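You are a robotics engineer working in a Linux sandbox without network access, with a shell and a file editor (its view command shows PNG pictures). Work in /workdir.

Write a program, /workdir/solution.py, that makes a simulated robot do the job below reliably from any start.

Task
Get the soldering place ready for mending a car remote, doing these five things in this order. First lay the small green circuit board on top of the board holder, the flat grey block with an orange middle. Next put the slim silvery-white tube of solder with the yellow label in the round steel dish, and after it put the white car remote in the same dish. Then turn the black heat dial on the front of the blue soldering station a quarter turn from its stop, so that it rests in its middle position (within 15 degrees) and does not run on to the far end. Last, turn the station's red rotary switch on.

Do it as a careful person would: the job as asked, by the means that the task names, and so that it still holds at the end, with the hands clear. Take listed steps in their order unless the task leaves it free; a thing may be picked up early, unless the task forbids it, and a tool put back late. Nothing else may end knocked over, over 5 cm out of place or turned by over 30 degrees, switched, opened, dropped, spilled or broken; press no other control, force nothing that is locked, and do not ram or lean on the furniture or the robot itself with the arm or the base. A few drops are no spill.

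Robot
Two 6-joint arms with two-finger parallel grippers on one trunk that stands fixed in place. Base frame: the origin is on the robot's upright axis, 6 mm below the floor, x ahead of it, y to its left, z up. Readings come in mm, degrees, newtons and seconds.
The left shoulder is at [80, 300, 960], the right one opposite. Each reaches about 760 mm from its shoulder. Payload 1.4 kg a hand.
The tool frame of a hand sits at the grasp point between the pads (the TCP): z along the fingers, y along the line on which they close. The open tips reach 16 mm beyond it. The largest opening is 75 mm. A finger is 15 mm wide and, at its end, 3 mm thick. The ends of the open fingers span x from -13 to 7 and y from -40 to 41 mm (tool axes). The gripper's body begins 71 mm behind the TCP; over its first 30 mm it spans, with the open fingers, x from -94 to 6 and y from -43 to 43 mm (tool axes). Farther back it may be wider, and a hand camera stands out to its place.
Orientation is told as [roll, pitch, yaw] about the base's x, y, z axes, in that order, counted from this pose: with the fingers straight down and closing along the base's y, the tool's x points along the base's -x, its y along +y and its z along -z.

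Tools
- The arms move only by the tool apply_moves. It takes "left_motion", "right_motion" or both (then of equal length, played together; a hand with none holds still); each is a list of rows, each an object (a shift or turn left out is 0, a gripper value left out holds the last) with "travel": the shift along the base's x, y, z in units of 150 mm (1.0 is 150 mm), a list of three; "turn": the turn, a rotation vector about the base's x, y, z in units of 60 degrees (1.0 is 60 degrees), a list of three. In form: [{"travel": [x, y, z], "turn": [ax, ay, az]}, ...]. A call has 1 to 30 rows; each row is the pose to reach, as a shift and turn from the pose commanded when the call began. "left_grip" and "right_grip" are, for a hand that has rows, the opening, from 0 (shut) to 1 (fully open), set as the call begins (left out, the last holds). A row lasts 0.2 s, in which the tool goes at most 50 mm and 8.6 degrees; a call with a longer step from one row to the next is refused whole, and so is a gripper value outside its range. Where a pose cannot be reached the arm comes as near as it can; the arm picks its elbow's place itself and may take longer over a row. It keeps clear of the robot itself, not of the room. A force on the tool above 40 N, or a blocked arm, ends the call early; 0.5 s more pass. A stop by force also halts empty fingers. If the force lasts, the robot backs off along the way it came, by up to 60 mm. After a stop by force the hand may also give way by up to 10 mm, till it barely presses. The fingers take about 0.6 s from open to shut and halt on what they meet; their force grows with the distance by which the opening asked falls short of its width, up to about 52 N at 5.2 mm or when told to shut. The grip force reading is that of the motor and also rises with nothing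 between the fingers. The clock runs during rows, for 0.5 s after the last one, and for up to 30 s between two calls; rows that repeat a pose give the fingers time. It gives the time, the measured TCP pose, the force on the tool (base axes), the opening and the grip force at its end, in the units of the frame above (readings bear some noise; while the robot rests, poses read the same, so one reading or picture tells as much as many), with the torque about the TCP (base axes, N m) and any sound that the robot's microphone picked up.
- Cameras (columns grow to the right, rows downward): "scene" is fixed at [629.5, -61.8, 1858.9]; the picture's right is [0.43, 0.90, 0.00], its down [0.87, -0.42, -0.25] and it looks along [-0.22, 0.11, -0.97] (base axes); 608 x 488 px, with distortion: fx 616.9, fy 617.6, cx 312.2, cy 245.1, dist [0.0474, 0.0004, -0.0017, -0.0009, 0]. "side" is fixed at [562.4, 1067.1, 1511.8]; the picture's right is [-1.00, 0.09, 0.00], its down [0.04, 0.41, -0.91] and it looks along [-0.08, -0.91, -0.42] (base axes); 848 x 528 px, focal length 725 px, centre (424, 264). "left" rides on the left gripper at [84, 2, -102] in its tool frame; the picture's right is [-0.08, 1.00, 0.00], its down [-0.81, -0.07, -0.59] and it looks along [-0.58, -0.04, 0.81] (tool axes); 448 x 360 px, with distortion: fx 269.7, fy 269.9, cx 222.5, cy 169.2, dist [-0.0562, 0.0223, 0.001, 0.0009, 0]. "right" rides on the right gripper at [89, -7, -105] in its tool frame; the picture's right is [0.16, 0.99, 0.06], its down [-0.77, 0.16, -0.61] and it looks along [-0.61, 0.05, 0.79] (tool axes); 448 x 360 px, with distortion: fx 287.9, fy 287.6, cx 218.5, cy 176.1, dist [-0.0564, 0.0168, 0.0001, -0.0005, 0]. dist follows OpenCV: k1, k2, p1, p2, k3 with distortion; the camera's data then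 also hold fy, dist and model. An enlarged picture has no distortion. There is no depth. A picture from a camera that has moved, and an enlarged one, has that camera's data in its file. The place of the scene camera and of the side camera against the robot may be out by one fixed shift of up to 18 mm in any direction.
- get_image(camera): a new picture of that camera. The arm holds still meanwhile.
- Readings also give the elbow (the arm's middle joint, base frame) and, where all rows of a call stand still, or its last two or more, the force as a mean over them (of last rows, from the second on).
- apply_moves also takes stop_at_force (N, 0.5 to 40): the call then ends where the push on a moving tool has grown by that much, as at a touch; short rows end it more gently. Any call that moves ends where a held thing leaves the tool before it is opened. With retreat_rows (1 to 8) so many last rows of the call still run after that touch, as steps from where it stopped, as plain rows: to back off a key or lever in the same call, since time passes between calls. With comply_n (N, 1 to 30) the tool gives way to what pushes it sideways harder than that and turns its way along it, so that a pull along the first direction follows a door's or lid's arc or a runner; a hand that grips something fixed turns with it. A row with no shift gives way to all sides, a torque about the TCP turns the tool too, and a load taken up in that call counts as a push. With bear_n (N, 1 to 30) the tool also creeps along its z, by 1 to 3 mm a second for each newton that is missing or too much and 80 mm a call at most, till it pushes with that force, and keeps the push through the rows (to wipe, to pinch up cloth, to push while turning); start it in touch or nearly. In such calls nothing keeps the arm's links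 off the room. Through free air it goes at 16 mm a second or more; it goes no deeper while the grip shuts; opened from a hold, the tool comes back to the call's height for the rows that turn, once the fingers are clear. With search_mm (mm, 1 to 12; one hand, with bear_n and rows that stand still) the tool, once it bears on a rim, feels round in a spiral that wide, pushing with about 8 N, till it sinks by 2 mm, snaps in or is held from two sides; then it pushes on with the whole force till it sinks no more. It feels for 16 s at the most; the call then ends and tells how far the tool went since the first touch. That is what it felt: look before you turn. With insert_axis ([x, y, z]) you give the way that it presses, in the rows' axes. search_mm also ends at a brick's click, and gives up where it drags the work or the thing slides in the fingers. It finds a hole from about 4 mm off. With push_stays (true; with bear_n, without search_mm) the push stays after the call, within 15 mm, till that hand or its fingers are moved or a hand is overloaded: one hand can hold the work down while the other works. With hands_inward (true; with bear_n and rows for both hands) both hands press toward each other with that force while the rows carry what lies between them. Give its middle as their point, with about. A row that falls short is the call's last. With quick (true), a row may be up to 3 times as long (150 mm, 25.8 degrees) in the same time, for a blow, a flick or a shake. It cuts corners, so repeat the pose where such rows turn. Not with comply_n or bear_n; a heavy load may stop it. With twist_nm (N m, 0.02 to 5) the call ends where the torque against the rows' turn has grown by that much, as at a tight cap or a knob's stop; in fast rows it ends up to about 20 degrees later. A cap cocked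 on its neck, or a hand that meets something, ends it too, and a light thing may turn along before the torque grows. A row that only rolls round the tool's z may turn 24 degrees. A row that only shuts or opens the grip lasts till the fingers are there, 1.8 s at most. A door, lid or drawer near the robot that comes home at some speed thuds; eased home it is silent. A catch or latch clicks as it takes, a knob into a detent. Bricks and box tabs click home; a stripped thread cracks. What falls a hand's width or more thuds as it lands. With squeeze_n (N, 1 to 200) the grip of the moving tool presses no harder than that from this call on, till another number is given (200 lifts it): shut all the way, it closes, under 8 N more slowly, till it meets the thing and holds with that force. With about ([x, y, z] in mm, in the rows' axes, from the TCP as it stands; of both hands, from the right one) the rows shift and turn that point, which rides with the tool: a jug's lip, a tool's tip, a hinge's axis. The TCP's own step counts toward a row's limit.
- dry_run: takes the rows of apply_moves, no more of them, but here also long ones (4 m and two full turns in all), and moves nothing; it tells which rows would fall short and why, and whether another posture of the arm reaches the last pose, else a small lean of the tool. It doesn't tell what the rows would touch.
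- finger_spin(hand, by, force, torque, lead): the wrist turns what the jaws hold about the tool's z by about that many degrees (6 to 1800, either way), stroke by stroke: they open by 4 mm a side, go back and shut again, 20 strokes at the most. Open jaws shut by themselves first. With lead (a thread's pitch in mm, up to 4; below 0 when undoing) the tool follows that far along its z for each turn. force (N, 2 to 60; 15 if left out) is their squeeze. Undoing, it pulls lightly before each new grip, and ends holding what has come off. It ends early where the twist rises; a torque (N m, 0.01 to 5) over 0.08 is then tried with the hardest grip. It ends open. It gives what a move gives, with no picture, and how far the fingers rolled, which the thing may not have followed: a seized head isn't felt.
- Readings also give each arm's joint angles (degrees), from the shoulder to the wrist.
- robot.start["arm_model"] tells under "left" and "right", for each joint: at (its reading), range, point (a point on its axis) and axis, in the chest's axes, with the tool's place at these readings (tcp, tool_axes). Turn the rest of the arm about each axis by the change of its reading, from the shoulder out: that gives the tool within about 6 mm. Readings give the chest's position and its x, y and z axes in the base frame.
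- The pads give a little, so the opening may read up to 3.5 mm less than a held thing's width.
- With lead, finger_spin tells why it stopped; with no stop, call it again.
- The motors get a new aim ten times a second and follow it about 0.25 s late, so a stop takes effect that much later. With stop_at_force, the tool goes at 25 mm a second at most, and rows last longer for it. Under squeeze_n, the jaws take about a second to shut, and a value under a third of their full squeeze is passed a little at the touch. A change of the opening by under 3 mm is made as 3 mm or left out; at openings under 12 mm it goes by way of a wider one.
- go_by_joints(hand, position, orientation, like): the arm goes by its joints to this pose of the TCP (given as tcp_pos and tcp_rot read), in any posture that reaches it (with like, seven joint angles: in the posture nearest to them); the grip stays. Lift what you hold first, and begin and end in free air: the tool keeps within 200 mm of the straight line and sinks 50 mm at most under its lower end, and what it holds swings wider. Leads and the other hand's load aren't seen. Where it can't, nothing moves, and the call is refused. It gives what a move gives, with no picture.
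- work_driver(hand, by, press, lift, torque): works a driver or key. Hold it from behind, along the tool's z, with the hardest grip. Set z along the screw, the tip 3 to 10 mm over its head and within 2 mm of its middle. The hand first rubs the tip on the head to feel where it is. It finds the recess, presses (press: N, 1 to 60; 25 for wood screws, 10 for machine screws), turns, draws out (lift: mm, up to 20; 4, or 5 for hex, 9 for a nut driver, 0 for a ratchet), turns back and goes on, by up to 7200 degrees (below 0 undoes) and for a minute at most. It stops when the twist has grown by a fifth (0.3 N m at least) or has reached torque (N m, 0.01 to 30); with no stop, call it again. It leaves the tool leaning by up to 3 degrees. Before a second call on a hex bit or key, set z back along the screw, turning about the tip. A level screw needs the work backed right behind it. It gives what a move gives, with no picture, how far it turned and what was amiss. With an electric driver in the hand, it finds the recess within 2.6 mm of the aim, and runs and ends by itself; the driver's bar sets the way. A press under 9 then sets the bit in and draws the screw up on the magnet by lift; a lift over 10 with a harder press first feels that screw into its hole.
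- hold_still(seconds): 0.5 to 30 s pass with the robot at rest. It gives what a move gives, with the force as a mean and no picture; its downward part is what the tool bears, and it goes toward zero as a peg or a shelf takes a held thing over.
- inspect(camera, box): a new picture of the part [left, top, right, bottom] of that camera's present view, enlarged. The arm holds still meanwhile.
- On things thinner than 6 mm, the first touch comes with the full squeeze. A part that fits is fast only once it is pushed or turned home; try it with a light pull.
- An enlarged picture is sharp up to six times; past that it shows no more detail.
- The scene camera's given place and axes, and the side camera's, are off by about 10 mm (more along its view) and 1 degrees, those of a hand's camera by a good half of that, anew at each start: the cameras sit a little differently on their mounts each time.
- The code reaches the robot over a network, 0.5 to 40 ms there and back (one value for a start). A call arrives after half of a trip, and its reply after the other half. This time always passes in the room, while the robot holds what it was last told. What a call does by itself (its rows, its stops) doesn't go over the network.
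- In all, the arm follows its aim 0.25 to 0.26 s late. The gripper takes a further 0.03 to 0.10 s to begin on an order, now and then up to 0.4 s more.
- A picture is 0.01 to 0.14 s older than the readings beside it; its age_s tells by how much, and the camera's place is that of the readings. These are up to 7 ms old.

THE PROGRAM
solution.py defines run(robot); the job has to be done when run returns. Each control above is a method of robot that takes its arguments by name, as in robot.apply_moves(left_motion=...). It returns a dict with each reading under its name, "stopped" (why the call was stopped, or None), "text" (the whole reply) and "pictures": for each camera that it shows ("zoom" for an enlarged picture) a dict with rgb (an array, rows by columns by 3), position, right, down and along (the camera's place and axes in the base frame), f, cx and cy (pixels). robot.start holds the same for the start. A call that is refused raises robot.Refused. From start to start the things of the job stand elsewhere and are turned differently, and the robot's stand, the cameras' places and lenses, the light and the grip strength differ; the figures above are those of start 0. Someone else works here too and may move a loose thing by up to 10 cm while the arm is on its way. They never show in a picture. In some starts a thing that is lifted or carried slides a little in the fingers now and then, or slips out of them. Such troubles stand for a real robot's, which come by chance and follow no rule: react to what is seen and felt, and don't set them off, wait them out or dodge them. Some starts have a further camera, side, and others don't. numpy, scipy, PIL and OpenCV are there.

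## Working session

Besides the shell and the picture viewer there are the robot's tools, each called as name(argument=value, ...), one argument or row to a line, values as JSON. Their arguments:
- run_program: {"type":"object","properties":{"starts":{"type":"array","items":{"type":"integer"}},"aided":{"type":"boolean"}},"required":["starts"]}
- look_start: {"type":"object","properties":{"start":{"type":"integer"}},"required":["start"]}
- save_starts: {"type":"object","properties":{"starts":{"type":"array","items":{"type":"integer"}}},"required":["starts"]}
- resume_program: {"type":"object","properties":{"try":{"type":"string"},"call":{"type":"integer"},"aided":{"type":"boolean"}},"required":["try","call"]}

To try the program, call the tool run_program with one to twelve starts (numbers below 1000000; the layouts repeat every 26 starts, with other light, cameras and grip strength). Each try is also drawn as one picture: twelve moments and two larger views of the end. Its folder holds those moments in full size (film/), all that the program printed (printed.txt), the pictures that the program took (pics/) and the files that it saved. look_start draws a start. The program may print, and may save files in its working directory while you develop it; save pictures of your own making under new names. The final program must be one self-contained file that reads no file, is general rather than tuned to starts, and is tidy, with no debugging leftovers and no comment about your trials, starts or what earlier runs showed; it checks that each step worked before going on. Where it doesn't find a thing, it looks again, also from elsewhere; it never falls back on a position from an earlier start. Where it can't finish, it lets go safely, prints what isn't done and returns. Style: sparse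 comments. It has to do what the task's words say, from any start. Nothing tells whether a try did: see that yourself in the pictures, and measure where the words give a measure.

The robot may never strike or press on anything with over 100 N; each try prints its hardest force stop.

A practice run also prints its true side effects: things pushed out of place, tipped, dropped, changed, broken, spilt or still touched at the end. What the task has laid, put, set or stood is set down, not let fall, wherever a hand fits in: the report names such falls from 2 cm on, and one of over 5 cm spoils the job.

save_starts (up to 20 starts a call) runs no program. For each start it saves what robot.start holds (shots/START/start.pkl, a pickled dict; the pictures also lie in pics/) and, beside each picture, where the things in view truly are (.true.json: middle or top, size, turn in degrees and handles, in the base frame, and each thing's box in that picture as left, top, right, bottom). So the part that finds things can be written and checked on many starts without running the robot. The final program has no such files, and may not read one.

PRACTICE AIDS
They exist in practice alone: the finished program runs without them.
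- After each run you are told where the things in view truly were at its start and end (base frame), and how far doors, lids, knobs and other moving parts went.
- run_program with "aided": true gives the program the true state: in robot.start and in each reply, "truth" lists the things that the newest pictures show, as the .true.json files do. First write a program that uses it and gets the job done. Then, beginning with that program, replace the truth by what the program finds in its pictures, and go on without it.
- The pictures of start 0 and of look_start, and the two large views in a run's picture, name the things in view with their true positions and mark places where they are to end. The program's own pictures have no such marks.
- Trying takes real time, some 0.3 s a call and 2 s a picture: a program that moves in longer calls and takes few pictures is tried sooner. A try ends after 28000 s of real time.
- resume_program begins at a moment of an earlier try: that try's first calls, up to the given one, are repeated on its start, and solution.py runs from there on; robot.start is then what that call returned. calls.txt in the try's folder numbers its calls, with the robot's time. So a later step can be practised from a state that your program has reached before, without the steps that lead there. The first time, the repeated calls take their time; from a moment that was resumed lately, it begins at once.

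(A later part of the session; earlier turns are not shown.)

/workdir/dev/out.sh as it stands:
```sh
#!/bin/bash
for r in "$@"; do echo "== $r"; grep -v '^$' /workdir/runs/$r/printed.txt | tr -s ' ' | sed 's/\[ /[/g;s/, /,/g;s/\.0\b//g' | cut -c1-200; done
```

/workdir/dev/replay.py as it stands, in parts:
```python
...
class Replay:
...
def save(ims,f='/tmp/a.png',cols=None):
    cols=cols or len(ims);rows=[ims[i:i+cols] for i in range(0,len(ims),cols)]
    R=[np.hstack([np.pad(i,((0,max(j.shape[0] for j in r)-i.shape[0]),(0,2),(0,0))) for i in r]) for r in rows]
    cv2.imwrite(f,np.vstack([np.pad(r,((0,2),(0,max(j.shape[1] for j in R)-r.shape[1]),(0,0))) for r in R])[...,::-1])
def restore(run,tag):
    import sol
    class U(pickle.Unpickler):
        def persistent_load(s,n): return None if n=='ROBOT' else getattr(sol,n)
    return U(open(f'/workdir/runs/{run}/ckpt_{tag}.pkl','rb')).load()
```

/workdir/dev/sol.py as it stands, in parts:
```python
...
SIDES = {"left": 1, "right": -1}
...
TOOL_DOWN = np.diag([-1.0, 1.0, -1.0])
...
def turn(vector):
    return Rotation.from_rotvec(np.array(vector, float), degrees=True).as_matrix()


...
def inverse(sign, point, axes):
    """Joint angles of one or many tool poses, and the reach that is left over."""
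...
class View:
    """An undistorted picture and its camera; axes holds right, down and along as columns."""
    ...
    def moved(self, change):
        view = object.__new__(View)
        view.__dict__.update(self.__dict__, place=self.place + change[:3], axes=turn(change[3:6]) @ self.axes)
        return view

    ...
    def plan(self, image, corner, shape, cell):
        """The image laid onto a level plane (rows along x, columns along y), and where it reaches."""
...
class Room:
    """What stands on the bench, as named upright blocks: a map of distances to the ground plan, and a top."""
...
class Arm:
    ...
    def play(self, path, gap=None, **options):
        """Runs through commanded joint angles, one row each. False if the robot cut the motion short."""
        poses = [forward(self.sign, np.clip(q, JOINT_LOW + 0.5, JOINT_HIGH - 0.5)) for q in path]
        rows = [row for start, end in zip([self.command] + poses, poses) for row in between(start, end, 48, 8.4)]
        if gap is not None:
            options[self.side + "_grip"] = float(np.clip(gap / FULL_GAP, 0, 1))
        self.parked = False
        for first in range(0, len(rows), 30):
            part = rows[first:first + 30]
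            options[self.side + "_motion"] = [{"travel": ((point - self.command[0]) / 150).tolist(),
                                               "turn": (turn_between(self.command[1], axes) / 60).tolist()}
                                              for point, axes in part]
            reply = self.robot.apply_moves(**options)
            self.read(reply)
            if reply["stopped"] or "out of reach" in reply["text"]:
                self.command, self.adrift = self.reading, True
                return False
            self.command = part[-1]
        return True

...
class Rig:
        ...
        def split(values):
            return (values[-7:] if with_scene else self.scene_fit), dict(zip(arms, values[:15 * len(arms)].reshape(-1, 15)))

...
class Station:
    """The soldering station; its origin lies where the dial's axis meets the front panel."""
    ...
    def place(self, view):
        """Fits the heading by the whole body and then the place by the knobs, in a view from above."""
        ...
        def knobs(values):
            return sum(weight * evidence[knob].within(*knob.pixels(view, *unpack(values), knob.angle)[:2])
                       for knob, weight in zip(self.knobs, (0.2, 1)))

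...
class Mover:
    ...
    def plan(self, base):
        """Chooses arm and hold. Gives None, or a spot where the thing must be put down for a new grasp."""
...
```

```bash
cd /workdir/dev && cat > rm1.py <<'E'
import sys
from replay import *
ims=[]
for run in sys.argv[1:]:
    p=restore(run,'3'); room=p.place.room; rig=p.rig
    log=pickle.load(open(f'/workdir/runs/{run}/log.pkl','rb'))
    ov=[View(o['pictures']['zoom'],True).moved(rig.scene_fit) for n,kw,o in log if n=='inspect' and kw['camera']=='scene' and kw['box'][0]==0 and kw['box'][1]==0 and kw['box'][2]>=rig.overview.size[0]-1][3]
    im,_=ov.plan(ov.rgb,np.r_[Room.CORNER,room.bench],Room.SHAPE,Room.CELL)
    im=np.clip(im*1.5,0,255).astype(np.uint8)
    for name,c in (('leads',(0,255,0)),('small things',(0,255,255)),('large things',(255,255,0)),('machines',(255,0,0))):
        cs=cv2.findContours((room.blocks[name][0]<0).astype(np.uint8),cv2.RETR_LIST,cv2.CHAIN_APPROX_NONE)[0]
        cv2.drawContours(im,cs,-1,c,1)
    ims.append(im[::-1,::-1])
save(ims,cols=2)
E
python3 rm1.py 020_start123 020_start120 020_start111 020_start106
```

```text
(no output)
```

View /tmp/a.png

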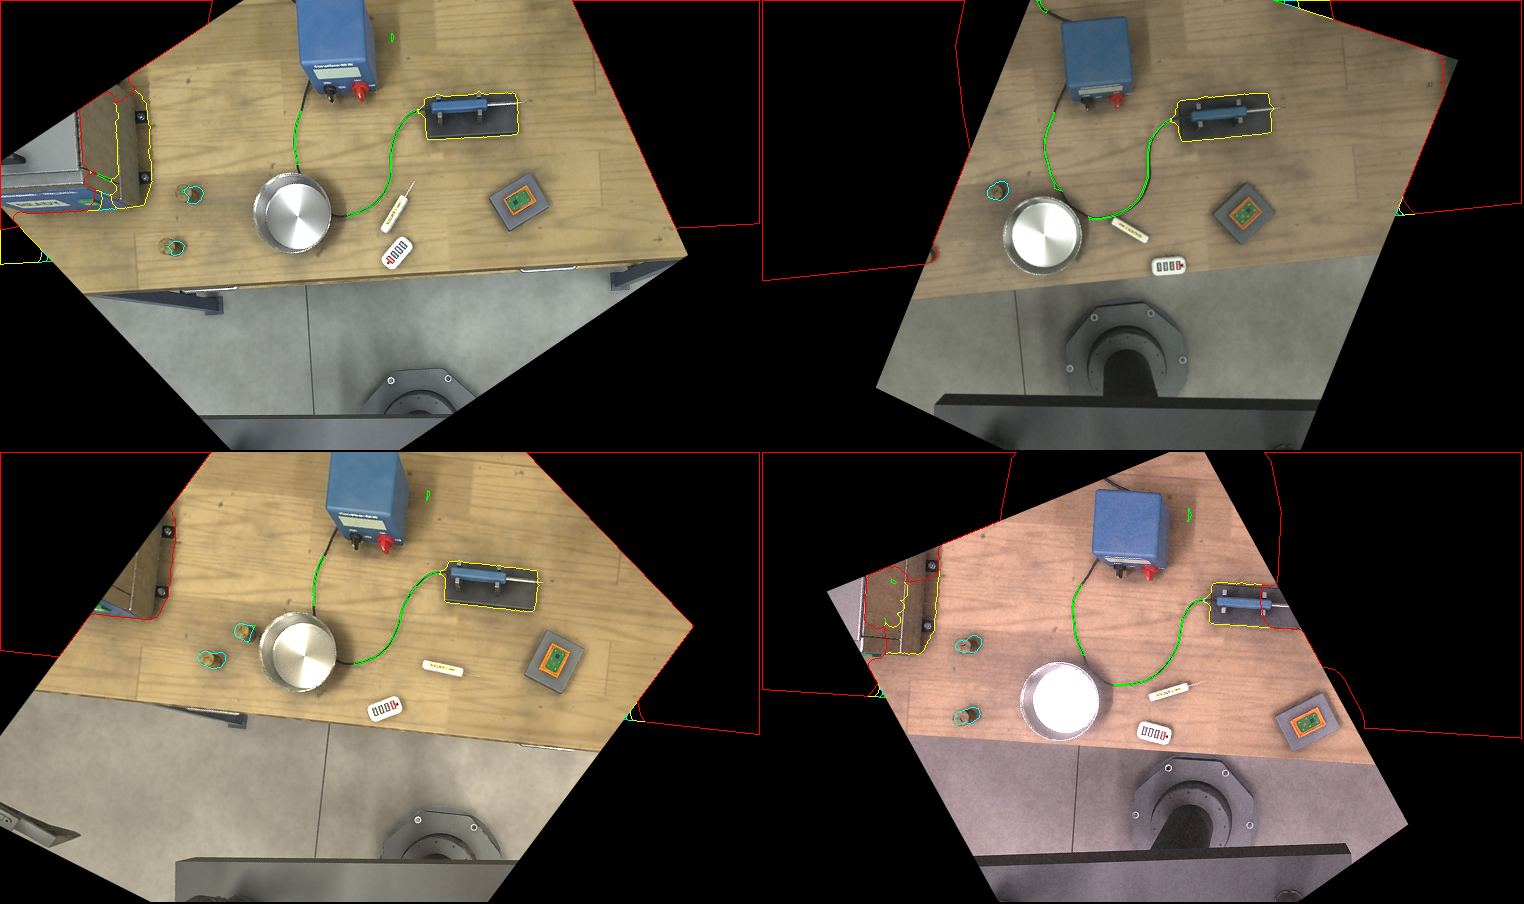

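```bash
cd /workdir && dev/out.sh 020_start106 020_start111 020_start114 | grep -v 'settle\|haul\|sight\|confirm\|carry cost\|checkpoint' | cut -c1-150
```

```text
== 020_start106
 travel lift 12 clear -27
 travel lift 14 clear -44
 travel lift 10 clear 40
 travel lift 12 clear 39
scene [20.6 26.7 -25. 0.4 -0.2 1.4 -2.1] 2
 fit steel dish 0.82 [503.92 145.44 897.85] 0 [150. 150.] False
plan circuit board right cost 3 z [0.21 0. -0.98] None
 shut 24.9 [-1.3 0.4 -0.7]
 set down [0.1 0.8 0.9] 24.9
 fit circuit board 0.98 [460.51 -332.73 911.85] 117.65 [44. 26.] [0.6 -0.4 -11.5]
 fit circuit board 0.97 [461.12 -332.24 916.85] -61.55 [44. 26.] [0.6 0.5 5. ]
 fit steel dish 0.82 [503.94 145.52 897.85] 0 [150. 150.] [0. 0.1 0. ]
plan solder tube left cost 34 z [0.5 0.24 -0.83] None
 shut 15 [2. -1.2 2.8]
 set down [1.9 -0.6 1.6] 15
 fit steel dish 0.83 [503.86 145.65 897.85] 0 [150. 150.] [0.1 -0.2 0. ]
 fit steel dish 0.82 [503.94 145.5 897.85] 0 [150. 150.] [0.1 -0.1 0. ]
plan car remote left cost 14 z [-0.5 0. -0.87] None
 strayed [0.24 0.94 -1.73 1.01 -0.18 -0.37]
 shut 31.4 [-1.2 0.3 -0.1]
 set down [-0.2 0. -1.3] 31.4
 displaced [-0. -0.] [0. -0.] [765. 35. 928.] -3 [(0,[764,10,927],-6),(0,[758,-48,927],-6)]
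room 356 [-19. 33. 0.] [-49. -9. -0.]
shift steel dish [-19. 33. 0.] cost 0
 shut 2.9 [0.7 0. -0.8]
 fit steel dish 0.87 [483.58 171.99 897.85] 0 [150. 150.] [-0.9 -6.9 0. ]
 displaced [-20. 26.] [0. -0.] [765. 35. 928.] -3 [(0,[764,10,927],-6),(0,[758,-48,927],-6)]
room 328 [0. 0. 0.] [-59. -10. -0.]
 stroke left heat dial ends 181 [(20,12),(20,12),(20,12),(15,12)]
 !! 133 stopped in row 23 (left hand): the force on the tool passed its limit at 40 N (the reading
 displaced [-20. 26.] [0. -0.] [765. 35. 928.] -2 [(0,[764,10,927],-6),(0,[758,-48,927],-6)]
room 333 [0. 0. 0.] [-59. -10. -0.]
 stroke left heat dial ends 186 [(-5,12),(-5,12),(-10,12),(-10,12)]
 match left False [0.51 0.68 4744. ] None
 pinched 26.8 [-0.1 -1.5 0.4]
 worked 24.5 [1.3 -2.9 12.9] [-0.6 -1.7 4.7]
 travel lift 9 clear 36
 displaced [-20. 26.] [-51. 1.] [710. 30. 928.] 5 [(1.8,[708,7,927],2),(0,[710,-51,927],2)]
room 76 [0. 0. 0.] [0. 0. 0.]
 stroke left heat dial 55 [(-10,31),(-10,30),(-5,28),(-5,27),(0,24),(5,21),(5,18),(5,18),(5,19),(5,18),(5,18)]
 pinched 8.2 [-1.3 -0.8 -7.5]
 !! 186 heard: click
 worked 8.6 [-5.8 6.5 -1.2] [0.9 -0. 2.8]
 displaced [-20. 26.] [-51. 1.] [710. 30. 928.] 5 [(89.9,[708,7,927],2),(0,[710,-51,927],2)]
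 displaced [-20. 26.] [-51. 1.] [710. 30. 928.] 5 [(89.9,[708,7,927],2),(0,[710,-51,927],2)]
room 21 [0. 0. 0.] [0. 0. 0.]
 stroke right red switch 21 [(15,33),(15,33),(15,31),(10,30),(10,28),(5,25),(0,22),(0,19),(0,16),(0,15),(0,15)]
 travel lift 11 clear 12
 pinched 11 [-1.6 1.1 -2.5]
 !! 216 heard: click
 worked 12 [-2.4 5.6 -4.7] [-0.5 0.6 2.2]
 travel lift 20 clear 30
 displaced [-20. 26.] [-53. 2.] [710. 33. 928.] 2 [(89.9,[708,10,927],-1),(88.1,[707,-48,927],-1)]
 stroke right red switch 13 [(-10,12),(-10,12),(-10,12),(-10,12)]
 travel lift 18 clear 17
 pinched 11.2 [-0.4 0.5 -0.2]
 worked 11.2 [-1.3 3.8 -1.6] [0.3 0.2 1. ]
 travel lift 17 clear -26
 displaced [-20. 26.] [-5. 10.] [756. 38. 928.] 6 [(89.9,[754,14,927],3),(90,[757,-44,927],3)]
cpu 77
== 020_start111
 strayed [-0.31 1.29 -1.74 0.46 -0.54 -0.57]
scene [10. -12.6 -14.2 -0.4 0.1 0.1 -7.3] 2
plan circuit board right cost 8 z [0.5 0. -0.87] None
 shut 25 [1. -0. -0.8]
 strayed [-0.09 -0.52 2.18 -1.55 0.4 0.52]
 set down [1.5 0.4 3.8] 25
 fit circuit board 0.99 [578.15 -351.81 906.69] 152.51 [44. 26.] [1.5 -2.3 -11.5]
 fit circuit board 0.98 [576.75 -351.14 911.69] -27.42 [44. 26.] [-1.4 0.7 5. ]
 relay 36 direct 103
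plan solder tube right cost 36 z [-0.59 0. -0.81] (array([[500.,-140.,893.]]),array([150.]))
 shut 15.3 [-0.2 -0.7 -1.2]
 set down [-1.7 0.1 -1.8] 15.3
plan solder tube left cost 22 z [-0.67 0.1 -0.74] None
 shut 15.3 [0.5 -0.6 0.2]
 set down [-0.1 0.5 2.3] 15.3
plan car remote left cost 13 z [0.5 0. -0.87] None
 shut 31.6 [-0.1 -0.6 -0.6]
 strayed [-0.38 1.62 -2.49 0.97 0.1 0.05]
 set down [3. -1.2 4.3] 31.5
 fit car remote 0.99 [584.95 120.41 906.69] 168 [65. 34.] [6.7 4.5 0. ]
 displaced [-0. -0.] [-0. -1.] [815. 36. 923.] -5 [(0,[807,43,925],-6),(0,[801,-15,925],-6)]
room 565 [-50. 87. 0.] [-97. 26. -0.]
shift steel dish [-50. 87. 0.] cost 0
 shut 4.5 [0.3 0.3 -2. ]
 fit steel dish 0.97 [535.37 223.07 892.69] 0 [150. 150.] [-0.3 -7.4 0. ]
 displaced [-50. 79.] [-0. -1.] [814. 37. 923.] -5 [(0,[807,43,925],-6),(0,[801,-15,925],-6)]
room 415 [0. 0. 0.] [-97. 26. -0.]
 stroke left heat dial ends 216 [(-25,12),(-20,12),(-20,12),(-25,12)]
 pinched 27.3 [0.8 -1.8 2.2]
 worked 25.4 [0.8 -3.6 -0.4] [0.7 0.8 -0.8]
 displaced [-50. 79.] [-92. 24.] [720. 57. 923.] 0 [(1.8,[713,63,925],-1),(0,[713,5,925],-1)]
room 47 [0. 0. 0.] [0. 0. 0.]
 stroke left heat dial 21 [(-5,33),(-5,31),(0,30),(0,27),(5,24),(10,21),(10,18),(15,15),(15,15),(15,15),(15,15)]
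 strayed [0.06 -0.26 1.74 -1.51 0.26 -0.04]
 match left False [0.52 0.66 1381. ] None
 pinched 8 [-0.1 -0.7 1.1]
 !! 208 heard: click
 worked 9 [-1.6 -1.6 -1.5] [-1.2 -0.9 0.9]
 displaced [-50. 79.] [-91. 25.] [721. 59. 923.] 0 [(88.5,[714,64,925],-1),(0,[712,6,925],-1)]
 displaced [-50. 79.] [-91. 25.] [721. 59. 923.] 0 [(88.5,[714,64,925],-1),(0,[712,6,925],-1)]
room 29 [0. 0. 0.] [0. 0. 0.]
 stroke right red switch 29 [(20,31),(20,31),(20,30),(20,28),(20,25),(20,24),(20,22),(20,21),(20,19),(20,18),(20,18)]
 match right False [0.5 0.53 3006. ] None
 pinched 11.2 [-4. 1.6 -18. ]
 !! 238 heard: click
 worked 11.1 [-4.2 12.2 -1.3] [0.3 -1. 2.5]
 displaced [-50. 79.] [-91. 25.] [721. 59. 923.] 0 [(88.7,[714,64,925],-1),(89.4,[712,6,925],-1)]
 stroke left heat dial 40 [(5,12),(5,12),(5,12),(0,12)]
 pinched 8.6 [0.5 -0.8 0.5]
 worked 8.6 [-1. -7.3 6.9] [-0.5 0.2 2.7]
 displaced [-50. 79.] [7. -2.] [819. 32. 923.] -1 [(89.5,[812,38,925],-2),(89.5,[810,-20,925],-2)]
shift steel dish [50. -79. 0.] cost 0
 match left False [0.54 0.59 4919. ] None
 shut 2.5 [4.5 0.5 2.2]
 fit steel dish 0.97 [587.41 149. 892.69] 0 [150. 150.] [2.4 5.6 0. ]
 displaced [2. 5.] [7. -2.] [819. 32. 923.] -1 [(89.5,[812,38,925],-2),(89.5,[810,-20,925],-2)]
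cpu 66
== 020_start114
 strayed [-0.22 1.45 -1.85 0.6 0. -0.2 ]
 strayed [0.59 -0.2 -0.72 1.24 0.73 1.16]
 strayed [0.2 1.84 -2.13 0.6 0.42 0.33]
 strayed [-0.18 1.57 -1.77 0.64 -0.42 -0.12]
scene [2.2 8. -2.6 -0.1 0.2 0.1 6.6] 2
 fit circuit board 0 [627.25 -222.68 925.57] -71.85 [44. 26.] [151. -194.7 19. ]
plan circuit board right cost 30 z [0. 0.67 -0.74] None
 shut 42.9 [3.6 1.8 -0.1]
 set down [0.8 1.1 2.9] 42.9
 travel lift 14 clear 36
 fit circuit board 0.99 [631.63 -221.59 920.57] 96.68 [44. 26.] [-0. -1.9 -11.5]
 fit circuit board 0.98 [631.14 -219.91 925.57] -83.58 [44. 26.] [-0.5 1.7 5. ]
plan solder tube left cost 30 z [0.74 0. -0.67] None
 shut 15.2 [1.6 -0.3 -1.8]
 set down [4.3 -0.5 3.5] 15.2
 fit solder tube 0.99 [652.26 291.76 920.57] 162 [80. 16.] [3.6 1.9 0. ]
plan car remote left cost 24 z [0.67 -0.08 -0.74] None
 fit car remote 0.96 [525.18 2.62 906.57] 142.9 [65. 34.] [25.3 -91.1 0. ]
plan car remote left cost 26 z [0.67 -0.08 -0.74] None
 shut 31.9 [1.1 0.2 -1.3]
 set down [2.6 -0.5 3.4] 31.9
 fit car remote 1 [656.19 243.15 920.57] 165 [65. 34.] [1.7 -3.9 0. ]
 displaced [-0. 0.] [1. -1.] [811. 235. 937.] 4 [(0,[808,246,938],4),(0,[812,188,938],4)]
room 463 [0. 130. 0.] [-58. 16. -0.]
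shift steel dish [0. 130. 0.] cost 6
 strayed [0.02 -0.36 1.96 -1.29 0.28 -0.45]
 shut 4.6 [4.2 -0.1 3.3]
 displaced [-2. 128.] [1. -1.] [812. 235. 937.] 4 [(0,[808,246,938],4),(0,[812,188,938],4)]
room 288 [0. 0. 0.] [-58. 16. -0.]
 stroke left heat dial ends 153 [(15,12),(15,12),(15,12),(20,12)]
 travel lift 10 clear 14
 travel lift 12 clear 35
 displaced [-2. 128.] [1. -1.] [811. 235. 937.] 4 [(0,[808,246,938],4),(0,[812,188,938],4)]
room 335 [0. 0. 0.] [-59. -10. -0.]
 stroke left heat dial ends 194 [(0,12),(0,12),(0,12),(0,12)]
 travel lift 10 clear 16
 match left False [0.51 0.52 4547. ] None
 pinched 27 [-0.5 -1.5 0.8]
 worked 23.9 [1.8 -0.1 14.5] [-0.5 -3.2 -0.7]
 travel lift 13 clear 39
 displaced [-2. 128.] [-58. -3.] [752. 231. 937.] 6 [(0,[748,241,938],7),(0,[755,184,938],7)]
room 28 [0. 0. 0.] [0. 0. 0.]
 stroke left heat dial 8 [(5,33),(5,31),(5,30),(5,27),(5,24),(5,22),(5,21),(5,19),(5,18),(5,16),(5,16)]
 match left False [0.31 0.19 3338. ] None
 displaced [-2. 128.] [-58. -3.] [752. 231. 937.] 6 [(0,[748,241,938],7),(0,[755,184,938],7)]
room 108 [0. 0. 0.] [0. 0. 0.]
 stroke left heat dial 88 [(5,33),(5,31),(5,30),(5,27),(5,24),(5,22),(5,21),(5,19),(5,18),(5,16),(5,16)]
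 match left False [0.27 0.21 3478. ] None
 displaced [-2. 128.] [-58. -3.] [752. 231. 937.] 6 [(0,[748,241,938],7),(0,[755,184,938],7)]
room 128 [0. 0. 0.] [0. 0. 0.]
 stroke left heat dial ends 107 [(5,15),(5,15),(5,18),(0,21),(-5,24),(-5,27),(-5,30),(0,33)]
 match left False [0.32 0.3 2634. ] None
 pinched 27.4 [-0.1 -0.2 -0.1]
 worked 26.6 [1.8 -5.7 -0.2] [0.3 -0.6 -2.9]
 !! 242 heard: click
 displaced [-2. 128.] [-57. -5.] [752. 227. 937.] 7 [(89.8,[748,238,938],9),(0,[757,181,938],9)]
room 196 [0. 0. 0.] [0. 0. 0.]
 stroke left heat dial 169 [(5,33),(5,31),(5,30),(5,27),(5,24),(5,22),(5,21),(5,19),(5,18),(5,16),(5,16)]
 match left False [0.33 0.33 3450. ] None
 displaced [-2. 128.] [-57. -5.] [752. 227. 937.] 7 [(89.8,[748,238,938],9),(0,[757,181,938],9)]
 displaced [-2. 128.] [-57. -5.] [752. 227. 937.] 7 [(89.8,[748,238,938],9),(0,[757,181,938],9)]
room 27 [0. 0. 0.] [0. 0. 0.]
 stroke left red switch 27 [(-10,33),(-10,31),(-5,30),(0,27),(0,24),(0,21),(0,18),(0,16),(0,15),(0,15),(0,15)]
 match left False [0.36 0.28 2359. ] None
 pinched 11.8 [-1.3 0. -3.8]
 !! 281 heard: click
 worked 12.2 [-3.2 1.8 -1. ] [-0.4 -0.3 1.6]
 travel lift 12 clear 32
 displaced [-2. 128.] [-57. -5.] [752. 227. 937.] 7 [(89.8,[748,238,938],9),(89.3,[757,181,938],9)]
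 stroke left red switch 13 [(-10,12),(-10,12),(-10,12),(-10,12)]
 travel lift 11 clear 17
 match left False [0.31 0.19 4937. ] None
 pinched 11.4 [-0.9 -0.7 0.9]
 worked 11.4 [-0.9 -6.5 1.1] [-0. -0.2 -1. ]
 travel lift 12 clear -21
 displaced [-2. 128.] [-4. -4.] [802. 221. 937.] 15 [(89.9,[798,233,938],16),(90,[814,177,938],16)]
shift steel dish [2. -128. 0.] cost 6
 shut 2.7 [6.6 2.1 3.9]
 displaced [1. 1.] [-5. -4.] [802. 221. 937.] 15 [(89.9,[798,233,938],16),(90,[814,177,938],16)]
cpu 93
```

```bash
cd /workdir && dev/out.sh 020_start114 | grep 'sight\|stroke' | cut -c1-80; dev/out.sh 020_start111 | grep -B12 -A4 'pinched 11.2' | cut -c1-100;  dev/out.sh 020_start106 | grep -B8 -A4 'pinched 8.2' | cut -c1-100; grep -n 'inspect' runs/020_start114/calls.txt | grep -v scene | cut -c1-60 | head -5; cat dev/pics.py
```

```text
 stroke left heat dial ends 153 [(15,12),(15,12),(15,12),(20,12)]
 sight heat dial [0.1 0.1 1.1] -2 [0.63 0.03]
 sight heat dial [0.2 -0.1 1.1] -0 [0.61 0.96]
 stroke left heat dial ends 194 [(0,12),(0,12),(0,12),(0,12)]
 sight heat dial [-0.1 -2.6 0.6] -2 [0.41 0.99]
 sight heat dial [0.1 -0. 0.7] -2 [0.55 1. ]
 sight heat dial [0.2 1.8 -0.5] 1 [0.58 1.09]
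 sight heat dial [-0.1 1.3 -1.7] 3 [0.49 0.99]
 stroke left heat dial 8 [(5,33),(5,31),(5,30),(5,27),(5,24),(5,22),(5,21),(5,19
 sight heat dial [0. 0.6 0.8] -0 [0.37 0.98]
 sight heat dial [-0.2 2.6 1.9] -1 [0.25 0.75]
 sight heat dial [0.1 -0.5 1. ] -2 [0.26 0.97]
 stroke left heat dial 88 [(5,33),(5,31),(5,30),(5,27),(5,24),(5,22),(5,21),(5,1
 sight heat dial [0. 0.3 0.7] -1 [0.28 0.98]
 sight heat dial [-0. 0.7 0.6] -0 [0.33 0.98]
 stroke left heat dial ends 107 [(5,15),(5,15),(5,18),(0,21),(-5,24),(-5,27),(-5
 sight heat dial [-0.6 1.9 -1. ] -0 [0.58 0.97]
 sight heat dial [-0.5 1.9 1.1] 2 [0.71 0.41]
 sight heat dial [-0.1 0.2 0.4] -0 [0.79 0.36]
 sight heat dial [1.1 -8. 0.2] 88 [0.29 0.92]
 stroke left heat dial 169 [(5,33),(5,31),(5,30),(5,27),(5,24),(5,22),(5,21),(5,
 sight heat dial [-0. 0.1 -0.1] 89 [0.33 0.95]
 sight heat dial [-0. -0.1 -0.3] 90 [0.74 0.18]
 stroke left red switch 27 [(-10,33),(-10,31),(-5,30),(0,27),(0,24),(0,21),(0,18
 sight red switch [0.1 -0.6 1.2] 0 [0.94 0.99]
 sight red switch [-0.2 3. 1.6] 0 [0.9 0.93]
 sight red switch [0. -0.5 -0.7] 0 [0.77 0.78]
 sight red switch [-0.2 -4.8 -1.5] 91 [0.92 0.96]
 stroke left red switch 13 [(-10,12),(-10,12),(-10,12),(-10,12)]
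 sight red switch [-0.1 -2.8 0.3] 88 [0.93 0.96]
 sight red switch [0.2 1.9 0.4] 91 [0.88 0.8 ]
 sight red switch [0. 0.3 -0.1] 90 [0.74 0.52]
 sight red switch [-0.4 -6.7 0.5] 84 [0.91 0.51]
 sight heat dial [-0.3 -3.3 -0.6] 88 [0.63 0.93]
 displaced [-50. 79.] [-91. 25.] [721. 59. 923.] 0 [(88.5,[714,64,925],-1),(0,[712,6,925],-1)]
checkpoint 4 220
 displaced [-50. 79.] [-91. 25.] [721. 59. 923.] 0 [(88.5,[714,64,925],-1),(0,[712,6,925],-1)]
room 29 [0. 0. 0.] [0. 0. 0.]
 stroke right red switch 29 [(20,31),(20,31),(20,30),(20,28),(20,25),(20,24),(20,22),(20,21),(20,19)
 match right False [0.5 0.53 3006. ] None
 sight red switch [-0. 2.5 1.7] -0 [0.94 0.99]
 sight red switch [-0.1 1. 1.9] 1 [0.9 0.91]
 settle [1.7 2.1 8.3]
 sight red switch [0. -0.1 -1.7] 1 [0.87 0.77]
 settle [0.6 1.6 20.7]
 pinched 11.2 [-4. 1.6 -18. ]
 !! 238 heard: click
 worked 11.1 [-4.2 12.2 -1.3] [0.3 -1. 2.5]
 sight red switch [-0.3 -3.7 -1. ] 92 [0.94 1. ]
 displaced [-50. 79.] [-91. 25.] [721. 59. 923.] 0 [(88.7,[714,64,925],-1),(89.4,[712,6,925],-1)]
 sight heat dial [0.6 2. 1.8] 6 [0.76 0.72]
 travel lift 9 clear 36
 displaced [-20. 26.] [-51. 1.] [710. 30. 928.] 5 [(1.8,[708,7,927],2),(0,[710,-51,927],2)]
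room 76 [0. 0. 0.] [0. 0. 0.]
 stroke left heat dial 55 [(-10,31),(-10,30),(-5,28),(-5,27),(0,24),(5,21),(5,18),(5,18),(5,19),(5,1
 sight heat dial [0.1 -1.2 0.4] 2 [0.65 0.95]
 sight heat dial [-0. 1.3 -1.2] 1 [0.81 0.86]
 sight heat dial [-0. 1.1 0.3] 2 [0.86 0.71]
 pinched 8.2 [-1.3 -0.8 -7.5]
 !! 186 heard: click
 worked 8.6 [-5.8 6.5 -1.2] [0.9 -0. 2.8]
 sight heat dial [-0.3 -2.1 -2.9] 88 [0.69 0.98]
 displaced [-20. 26.] [-51. 1.] [710. 30. 928.] 5 [(89.9,[708,7,927],2),(0,[710,-51,927],2)]
7:7 13.3 s inspect
8:8 13.3 s inspect
9:9 13.3 s inspect
10:10 13.4 s inspect
11:11 14.1 s inspect
from replay import *
import sys
ims=[]
for a in sys.argv[3:]:
    run,ids=a.split(':');log=Replay(run).log
    if '-' in ids: lo,hi=map(int,ids.split('-'));ids=[i for i in range(lo,min(hi+1,len(log))) if log[i][0] in('inspect','get_image')]
    else: ids=map(int,ids.split(','))
    for i in ids:
        im=list(log[i][2]['pictures'].values())[0]['rgb'];w=int(sys.argv[2]);im=cv2.resize(np.array(im,np.uint8),(w,w*im.shape[0]//im.shape[1]),interpolation=cv2.INTER_AREA)
        cv2.putText(im,f'{run[-4:]}:{i}',(2,12),0,.45,(0,255,255));ims.append(im)
save(ims,'/tmp/a.png',int(sys.argv[1]))
```

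```bash
cd /workdir && cat > dev/calls.py <<'E'
import pickle,sys,numpy as np
log=pickle.load(open(f'/workdir/runs/{sys.argv[1]}/log.pkl','rb'))
for k in range(int(sys.argv[2]),int(sys.argv[3])+1):
    n,kw,o=log[k]
    s='left' if 'left_motion' in kw or kw.get('hand')=='left' else 'right'
    if n in('inspect','get_image'): print(k,n,kw['camera']);continue
    m=kw.get(s+'_motion')
    print(k,n[:5],s[0],m and len(m),m and (150*np.array(m[-1]['travel'])).round(1),o[s+'_tcp_pos'],o[s+'_wrist_force'],np.delete(o[s+'_joint angles'],2).tolist(),o[s+'_finger_gap'])
E
python3 dev/calls.py 020_start111 224 241; cd dev; python3 - <<'E'
from replay import *
log=Replay('020_start114').log
print([i for i,(n,kw,o) in enumerate(log) if i>135 and n in('inspect','get_image') and kw['camera']=='left'])
E
```

```text
224 apply r 30 [452.8 423.1 -41.3] [665.8, -69.6, 1012.2] [-13.8, -5.1, -4.7] [20.6, 50.7, 41.0, 31.8, 93.4, 15.7] 20.4
225 apply r 4 [ -3.8  63.3 -30.7] [663.4, -8.8, 982.9] [-8.2, -3.4, -1.7] [25.6, 56.6, 37.6, 28.2, 93.7, 16.8] 20.4
226 get_image right
227 inspect right
228 apply r 8 [  7.2   4.9 -34.3] [669.1, -4.6, 933.7] [7.8, 3.2, 0.4] [25.7, 58.9, 43.9, 20.3, 93.9, 17.1] 20.4
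229 inspect right
230 apply r 2 [ 2.6  3.2 10.1] [672.2, -2.8, 942.4] [5.2, 1.8, -0.6] [25.7, 58.6, 43.5, 19.5, 93.6, 17.1] 20.4
231 apply r 2 [-1.3  0.2 -0.5] [671.4, -1.9, 946.5] [-2.3, -1.8, -1.0] [25.7, 58.4, 43.1, 20.0, 93.3, 17.1] 20.4
232 apply r 6 [ 12.3   3.5 -30.1] [683.8, 4.5, 932.8] [-7.8, -2.7, -0.6] [25.8, 67.2, 28.6, 26.6, 93.8, 17.2] 20.4
233 inspect right
234 apply r 2 [  1.3  -4.4 -20. ] [685.3, 1.3, 909.9] [-11.0, -5.1, -0.8] [25.7, 68.9, 29.4, 25.5, 94.2, 17.2] 20.4
235 apply r 2 [ 0.7  2.9 33.5] [684.1, 2.9, 919.7] [2.8, 1.2, -1.9] [25.8, 67.9, 29.6, 25.8, 94.0, 17.4] 20.4
236 apply r 1 [ -1.9  -0.5 -19.6] [682.6, 3.3, 913.0] [10.4, 5.0, 0.3] [25.9, 67.4, 31.8, 24.4, 94.1, 17.4] 20.4
237 apply r 7 [-0. -0.  0.] [682.0, 4.5, 912.6] [-5.4, -2.1, -0.7] [25.9, 67.2, 32.4, 23.9, 93.9, 17.5] 11.2
238 apply r 23 [ 2.9 -0.5 -1.8] [683.3, 16.3, 926.4] [5.2, 4.8, 0.2] [23.3, 56.5, 72.7, -21.3, 89.9, 93.9] 11.1
239 apply r 1 [-3.7 13.9  8.5] [682.2, 18.4, 926.5] [-7.2, -3.5, 0.1] [23.4, 56.6, 72.7, -21.5, 89.7, 93.9] 11.1
240 apply r 3 [-0. -0. -0.] [681.9, 18.9, 926.8] [0.7, 0.3, 0.0] [23.5, 56.5, 72.7, -21.5, 89.7, 93.9] 24.1
241 apply r 9 [-30.4  -7.7  41.8] [656.0, 8.2, 961.8] [4.6, 1.8, -1.1] [23.6, 46.7, 82.3, -21.0, 89.8, 93.9] 24.1
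[137, 159, 160, 165, 173, 174, 176, 179, 194, 202, 203, 205, 210, 217, 218, 223, 230, 231, 233, 237, 246, 253, 254, 259, 269, 270, 272, 276, 286, 296, 297, 299, 302, 315, 324]
```

```bash
cd /workdir/dev && cat > lead.py <<'E'
import sys
from replay import *
def leads(run):
    log=Replay(run).log
    cmd={}
    for k,(n,kw,o) in enumerate(log):
        for s,sg in SIDES.items():
            if s+'_tcp_pos' not in o: continue
            rd=np.array(o[s+'_tcp_pos']),Rotation.from_euler('xyz',o[s+'_tcp_rot'],degrees=True).as_matrix()@TOOL_DOWN
            if n=='start': cmd[s]=rd;continue
            if n=='go_by_joints' and kw['hand']==s: cmd[s]=np.array(kw['position']),Rotation.from_euler('xyz',kw['orientation'],degrees=True).as_matrix()@TOOL_DOWN
            elif s+'_motion' in kw:
                r=kw[s+'_motion'][-1]; cmd[s]=cmd[s][0]+150*np.array(r['travel']),turn(60*np.array(r['turn']))@cmd[s][1]
                if o['stopped']: cmd[s]=rd
            else: continue
            yield k,n,s,inverse(sg,*cmd[s])[0],inverse(sg,*rd)[0],np.delete(o[s+'_joint angles'],2),cmd[s][0]-rd[0],len(kw.get(s+'_motion',[]))
if __name__=='__main__':
    for k,n,s,qc,qr,q,d,m in leads(sys.argv[1]):
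        if int(sys.argv[2])<=k<=int(sys.argv[3]): print(k,s[0],m,'cmd',qc[1:4].round(1),'lead',(qc-qr).round(1),'model',(qr-q)[1:4].round(1),d.round())
E
python3 lead.py 020_start111 222 241; python3 pics.py 5 300 020_start114:160,165,174,203,205,210,218,237,254,259
```

```text
224 r 30 cmd [50.7 41.3 31.3] lead [-0.   0.1  0.2 -0.4  0.3  0.3] model [-0.1  0.2 -0.1] [ 1. -0. -1.]
225 r 4 cmd [56.8 37.7 27.9] lead [ 0.2  0.2  0.1 -0.3  0.3  0.4] model [-0.   0.  -0.1] [-0.  2. -2.]
228 r 8 cmd [58.4 42.9 20.5] lead [ 0.2 -0.5 -1.1  0.3  0.2  0.2] model [-0.   0.1 -0.1] [ 1.  3. 13.]
230 r 2 cmd [58.1 42.4 19.7] lead [ 0.2 -0.4 -1.3  0.3 -0.1  0.1] model [-0.   0.2 -0.2] [ 1.  4. 14.]
231 r 2 cmd [58.1 42.4 20. ] lead [ 0.2 -0.3 -0.9  0.2  0.   0.1] model [-0.1  0.2 -0.1] [0. 3. 9.]
232 r 6 cmd [69.4 25.3 28.5] lead [ 0.1  2.  -2.9  1.7  0.2  0. ] model [ 0.2 -0.3  0.2] [ 0.  0. -7.]
234 r 2 cmd [69.5 28.8 25.9] lead [ 0.   0.7 -0.8  0.6  0.4 -0. ] model [-0.1  0.2 -0.1] [ 0. -1. -4.]
235 r 2 cmd [67.4 27.1 27.1] lead [-0.1 -0.6 -2.1  1.1 -0.1 -0.1] model [ 0.2 -0.4  0.2] [ 2.  0. 20.]
236 r 1 cmd [68.1 29.3 26. ] lead [-0.1  0.6 -2.6  1.7 -0.2  0. ] model [ 0.   0.1 -0.1] [ 1. -0.  7.]
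237 r 7 cmd [68.1 29.3 26. ] lead [-0.2  0.9 -3.3  2.2  0.1 -0.1] model [-0.1  0.2 -0.1] [ 2. -2.  7.]
238 r 23 cmd [ 56.4  73.4 -20.2] lead [-0.8 -0.2  0.8  1.1  1.5  0.9] model [ 0. -0. -0.] [  4. -14.  -8.]
239 r 1 cmd [ 56.6  72.7 -21.3] lead [-0.2 -0.  -0.   0.2  0.1  0. ] model [-0. -0. -0.] [ 1. -2. -0.]
240 r 3 cmd [ 56.6  72.7 -21.3] lead [-0.2  0.  -0.   0.1  0.2  0.1] model [ 0. -0.  0.] [ 1. -3. -0.]
241 r 9 cmd [ 45.6  83.  -20.6] lead [ 0.1 -1.1  0.7  0.4  0.   0. ] model [0. 0. 0.] [-3.  0.  6.]
```

View /tmp/a.png

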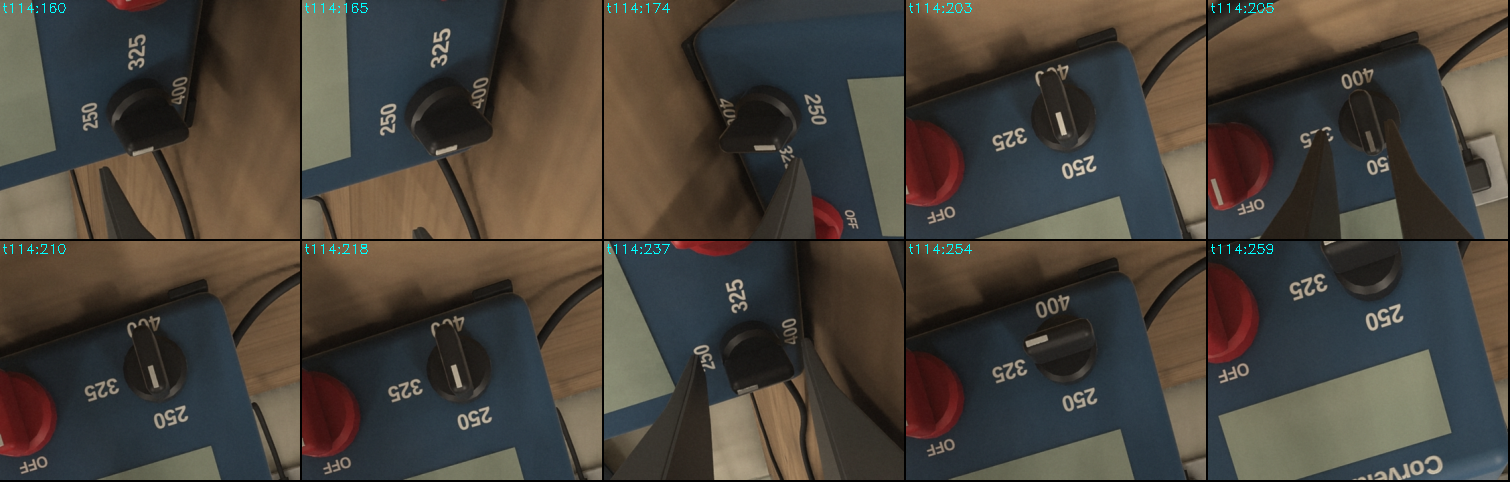

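```bash
cd /workdir/dev && cat > lead2.py <<'E'
from lead import *
import matplotlib; matplotlib.use('Agg')
E
python3 -c "import matplotlib" 2>&1; cat > lead2.py <<'E'
from lead import *
import glob
R=[]
for run in sorted(glob.glob('/workdir/runs/020*')):
    last={}
    for k,n,s,qc,qr,q,d,m in leads(run.split('/')[-1]):
        if s in last and n=='apply_moves': R.append(np.r_[qc[2],(qc-qr)[2],qc[2]-last[s][0][2],qr[2]-last[s][1][2],m,(qc-qr)[1]])
        last[s]=qc,qr
R=np.array(R)
im=np.full((500,1300,3),255,np.uint8)
for y in range(-4,5): cv2.line(im,(0,250-50*y),(1300,250-50*y),(200,200,200));cv2.putText(im,str(y),(0,250-50*y),0,.4,(0,0,0))
for x in range(20,130,10): cv2.line(im,(x*10,0),(x*10,500),(200,200,200));cv2.putText(im,str(x),(x*10,495),0,.4,(0,0,0))
for r in R: cv2.circle(im,(int(r[0]*10),int(250-50*r[1])),2,(255,0,0) if r[3]>0.5 else (0,0,255) if r[3]<-0.5 else (0,160,0),-1)
save([im])
E
python3 lead2.py
```

```text
Traceback (most recent call last):
  File "<string>", line 1, in <module>
    import matplotlib
ModuleNotFoundError: No module named 'matplotlib'
```

View /tmp/a.png

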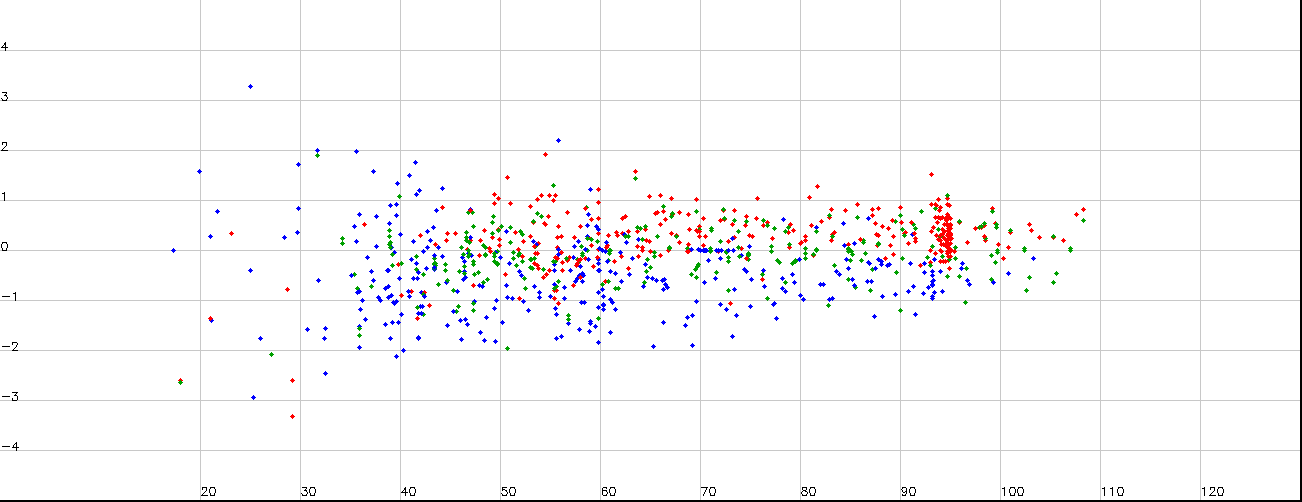

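```bash
cd /workdir/dev; mkdir -p ../data; cp sol.py ../data/sol_020.py; cat > sights.py <<'E'
import sys,copy
from replay import *
import sol
for run_ in sys.argv[1:]:
    out=[];orig=Station.sight
    def rec(s,view,knob,reach):
        out.append((copy.deepcopy(s),view,s.knobs.index(knob),reach,r.i)); return orig(s,view,knob,reach)
    Station.sight=rec; sol.checkpoint=lambda *a:None
    r=Replay(run_);r.truth={}
    with contextlib.redirect_stdout(io.StringIO()):
        try: sol.run(r)
        except Exception as e: print(e,file=sys.stderr)
    Station.sight=orig
    pickle.dump(out,open(f'/workdir/data/sights_{run_}.pkl','wb'));print(run_,len(out))
E
(OMP_NUM_THREADS=1 python3 sights.py 020_start114 020_start111 020_start104 & OMP_NUM_THREADS=1 python3 sights.py 020_start106 020_start120; wait); cd ..; dev/out.sh 020_start104 020_start120 | grep -v 'settle\|haul\|sight\|confirm\|carry cost\|checkpoint\|fit circ\|strayed' | cut -c1-130
```

```text
020_start106 16
020_start120 15
020_start114 25
020_start111 16
020_start104 18
== 020_start104
scene [0.3 2.1 -23.7 -0. -0.1 0.6 6.5] 2
plan circuit board right cost 21 z [-0.74 0. -0.67] None
 shut 24.9 [0. -0.3 -0.9]
 set down [-0.4 -0.2 -1. ] 24.9
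plan solder tube left cost 21 z [-0.67 0.1 -0.74] None
 shut 15.4 [-0.1 -0.5 0.8]
 set down [1.3 -0.6 1.1] 15.4
plan car remote left cost 13 z [0.41 -0.1 -0.91] None
 shut 31.3 [0.4 -1. 2. ]
 set down [-0. 0.6 0.8] 31.3
 fit car remote 1 [532.88 184.32 920.53] 168 [65. 34.] [0.1 4.2 0. ]
 displaced [0. 0.] [0. 1.] [766. 95. 937.] -1 [(0,[751,95,936],0),(0,[751,37,936],0)]
room 378 [0. 38. 0.] [-69. -12. -0.]
shift steel dish [0. 38. 0.] cost 0
 shut 3.2 [2.1 -1.1 -2.5]
 displaced [-3. 36.] [0. 1.] [766. 95. 937.] -1 [(0,[751,95,936],0),(0,[751,37,936],0)]
room 329 [0. 0. 0.] [-69. -12. -0.]
 stroke left heat dial ends 178 [(15,12),(15,12),(15,12),(15,12)]
 travel lift 14 clear 16
 travel lift 15 clear 37
 displaced [-3. 36.] [1. 1.] [767. 95. 937.] -1 [(0,[751,95,936],0),(0,[751,37,936],0)]
room 391 [0. 0. 0.] [-69. -12. -0.]
 stroke left heat dial ends 239 [(-5,12),(-5,12),(0,13),(0,13)]
 travel lift 15 clear 16
 pinched 26.7 [-0. -0.2 0.1]
 worked 24.6 [2. 2.3 11.6] [-1.2 -3.4 -5. ]
 travel lift 12 clear 37
 displaced [-3. 36.] [-61. 2.] [702. 91. 937.] 6 [(1,[686,91,936],7),(0,[693,33,936],7)]
room 66 [0. 0. 0.] [0. 0. 0.]
 stroke left heat dial 14 [(0,34),(0,33),(5,30),(5,27),(10,25),(10,24),(10,22),(15,21),(15,19),(15,18),(15,18)]
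 match left False [0.4 0.42 4749. ] None
 pinched 7.5 [1.1 -0.4 0.4]
 !! 188 heard: click
 worked 9.9 [-0.4 -0.3 -0.9] [-1.1 -0.9 0.3]
 travel lift 9 clear 32
 displaced [-3. 36.] [-62. 4.] [702. 94. 937.] 5 [(88.7,[686,94,936],5),(0,[691,36,936],5)]
 displaced [-3. 36.] [-62. 4.] [702. 94. 937.] 5 [(88.7,[686,94,936],5),(0,[691,36,936],5)]
room 34 [0. 0. 0.] [0. 0. 0.]
 stroke left red switch 34 [(-15,34),(-15,33),(-10,31),(-5,28),(0,25),(0,22),(0,19),(0,18),(0,16),(0,16),(0,16)]
 match left False [0.47 0.42 3958. ] None
 pinched 12.5 [-3.1 -0.2 -3.1]
 !! 217 heard: click
 worked 11.9 [-2.1 2.8 -3.7] [0. -0.2 1.2]
 travel lift 10 clear 33
 displaced [-3. 36.] [-62. 4.] [702. 94. 937.] 5 [(88.9,[686,94,936],5),(89.9,[691,36,936],5)]
 stroke left red switch 23 [(-10,12),(-10,12),(-10,12),(-10,12)]
 travel lift 10 clear 17
 match left False [0.51 0.55 8175. ] None
 pinched 11.3 [0.2 0.5 -0.1]
 worked 11.3 [-1. -7.4 1.9] [-0. -0. -1.2]
 travel lift 15 clear -11
 displaced [-3. 36.] [-5. -0.] [755. 81. 937.] 13 [(89.2,[739,81,936],14),(90,[753,25,936],14)]
cpu 80
== 020_start120
 travel lift 13 clear -24
scene [13.4 -3.4 -24. 0.3 -0.5 -1.4 -4. ] 2
plan circuit board right cost 35 z [-0. -0.67 -0.74] None
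 shut 42.8 [0.6 0.8 -0.3]
 match right False [0. 0. 844.] None
 fit board holder None
 fit board holder 0.94 [572.39 -202.64 896. ] 132.97 [52.06 40.16] [-67.6 17.4 0. ]
 set down [-0.3 0.1 -0.8] 42.8
plan solder tube left cost 50 z [0.21 -0.4 -0.89] None
 shut 16.4 [3.8 -1.4 3.3]
 set down [4.9 -0.7 2.9] 16.2
 fit solder tube 0.97 [539.84 171.96 910. ] 75 [80. 16.] [3.8 -1.4 0. ]
plan car remote left cost 23 z [0.59 0. -0.81] None
 shut 31.5 [-2.4 -0.7 0. ]
 set down [-0.6 0.1 -1.6] 31.5
 displaced [-0. 0.] [1. 0.] [796. 109. 926.] 6 [(0,[789,119,927],6),(0,[796,62,927],6)]
room 429 [0. 38. 0.] [-89. -16. -0.]
shift steel dish [0. 38. 0.] cost 0
 shut 4.5 [3.8 0.6 -0.6]
 fit steel dish 0.96 [524.18 224.83 896. ] 0 [150. 150.] [-4.6 -6.6 0. ]
 displaced [-5. 31.] [1. 0.] [796. 109. 926.] 6 [(0,[789,119,927],6),(0,[796,62,927],6)]
room 382 [0. 0. 0.] [-89. -16. -0.]
 stroke left heat dial ends 182 [(15,12),(15,12),(15,12),(15,12)]
 travel lift 13 clear 14
 travel lift 17 clear 36
 displaced [-5. 31.] [1. 0.] [796. 109. 926.] 6 [(0,[789,119,927],6),(0,[796,62,927],6)]
room 442 [0. 0. 0.] [-29. 8. -0.]
 stroke left heat dial ends 153 [(-10,12),(-10,12),(-10,12),(-10,12)]
 travel lift 14 clear 15
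 pinched 26.6 [-0.6 -0.9 0.1]
 worked 24.6 [0.5 -1.5 12.4] [-0.8 -1.4 0. ]
 travel lift 18 clear 38
 displaced [-5. 31.] [-29. 8.] [767. 119. 926.] 4 [(0.4,[761,128,927],5),(0,[765,70,927],5)]
room 200 [0. 0. 0.] [0. 0. 0.]
 stroke left heat dial ends 86 [(0,18),(-5,16),(-5,16),(-5,18),(-5,21),(-5,24),(-5,27)]
 travel lift 16 clear 15
 match left False [0.52 0.56 5355. ] None
 pinched 27.9 [-0.2 -0.5 0.3]
 worked 26.6 [-0.3 -2.7 -0.3] [-0.3 -0.3 -0.8]
 !! 201 heard: click
 travel lift 14 clear 12
 displaced [-5. 31.] [-29. 8.] [767. 119. 926.] 4 [(90.1,[761,128,927],5),(0,[765,70,927],5)]
 displaced [-5. 31.] [-29. 8.] [767. 119. 926.] 4 [(90.1,[761,128,927],5),(0,[765,70,927],5)]
room 114 [0. 0. 0.] [0. 0. 0.]
 stroke left red switch ends 114 [(10,22),(5,19),(0,16),(-5,16),(-5,19),(-5,22),(-10,25)]
 travel lift 14 clear 17
 pinched 35.8 [-0.5 -0.9 0.2]
 worked 32.8 [-5. -2.7 -2.2] [0.3 1. -0.4]
 !! 228 heard: click
 travel lift 13 clear 21
 displaced [-5. 31.] [-28. 8.] [767. 118. 926.] 4 [(90.1,[761,127,927],5),(90,[766,69,927],5)]
cpu 78
```

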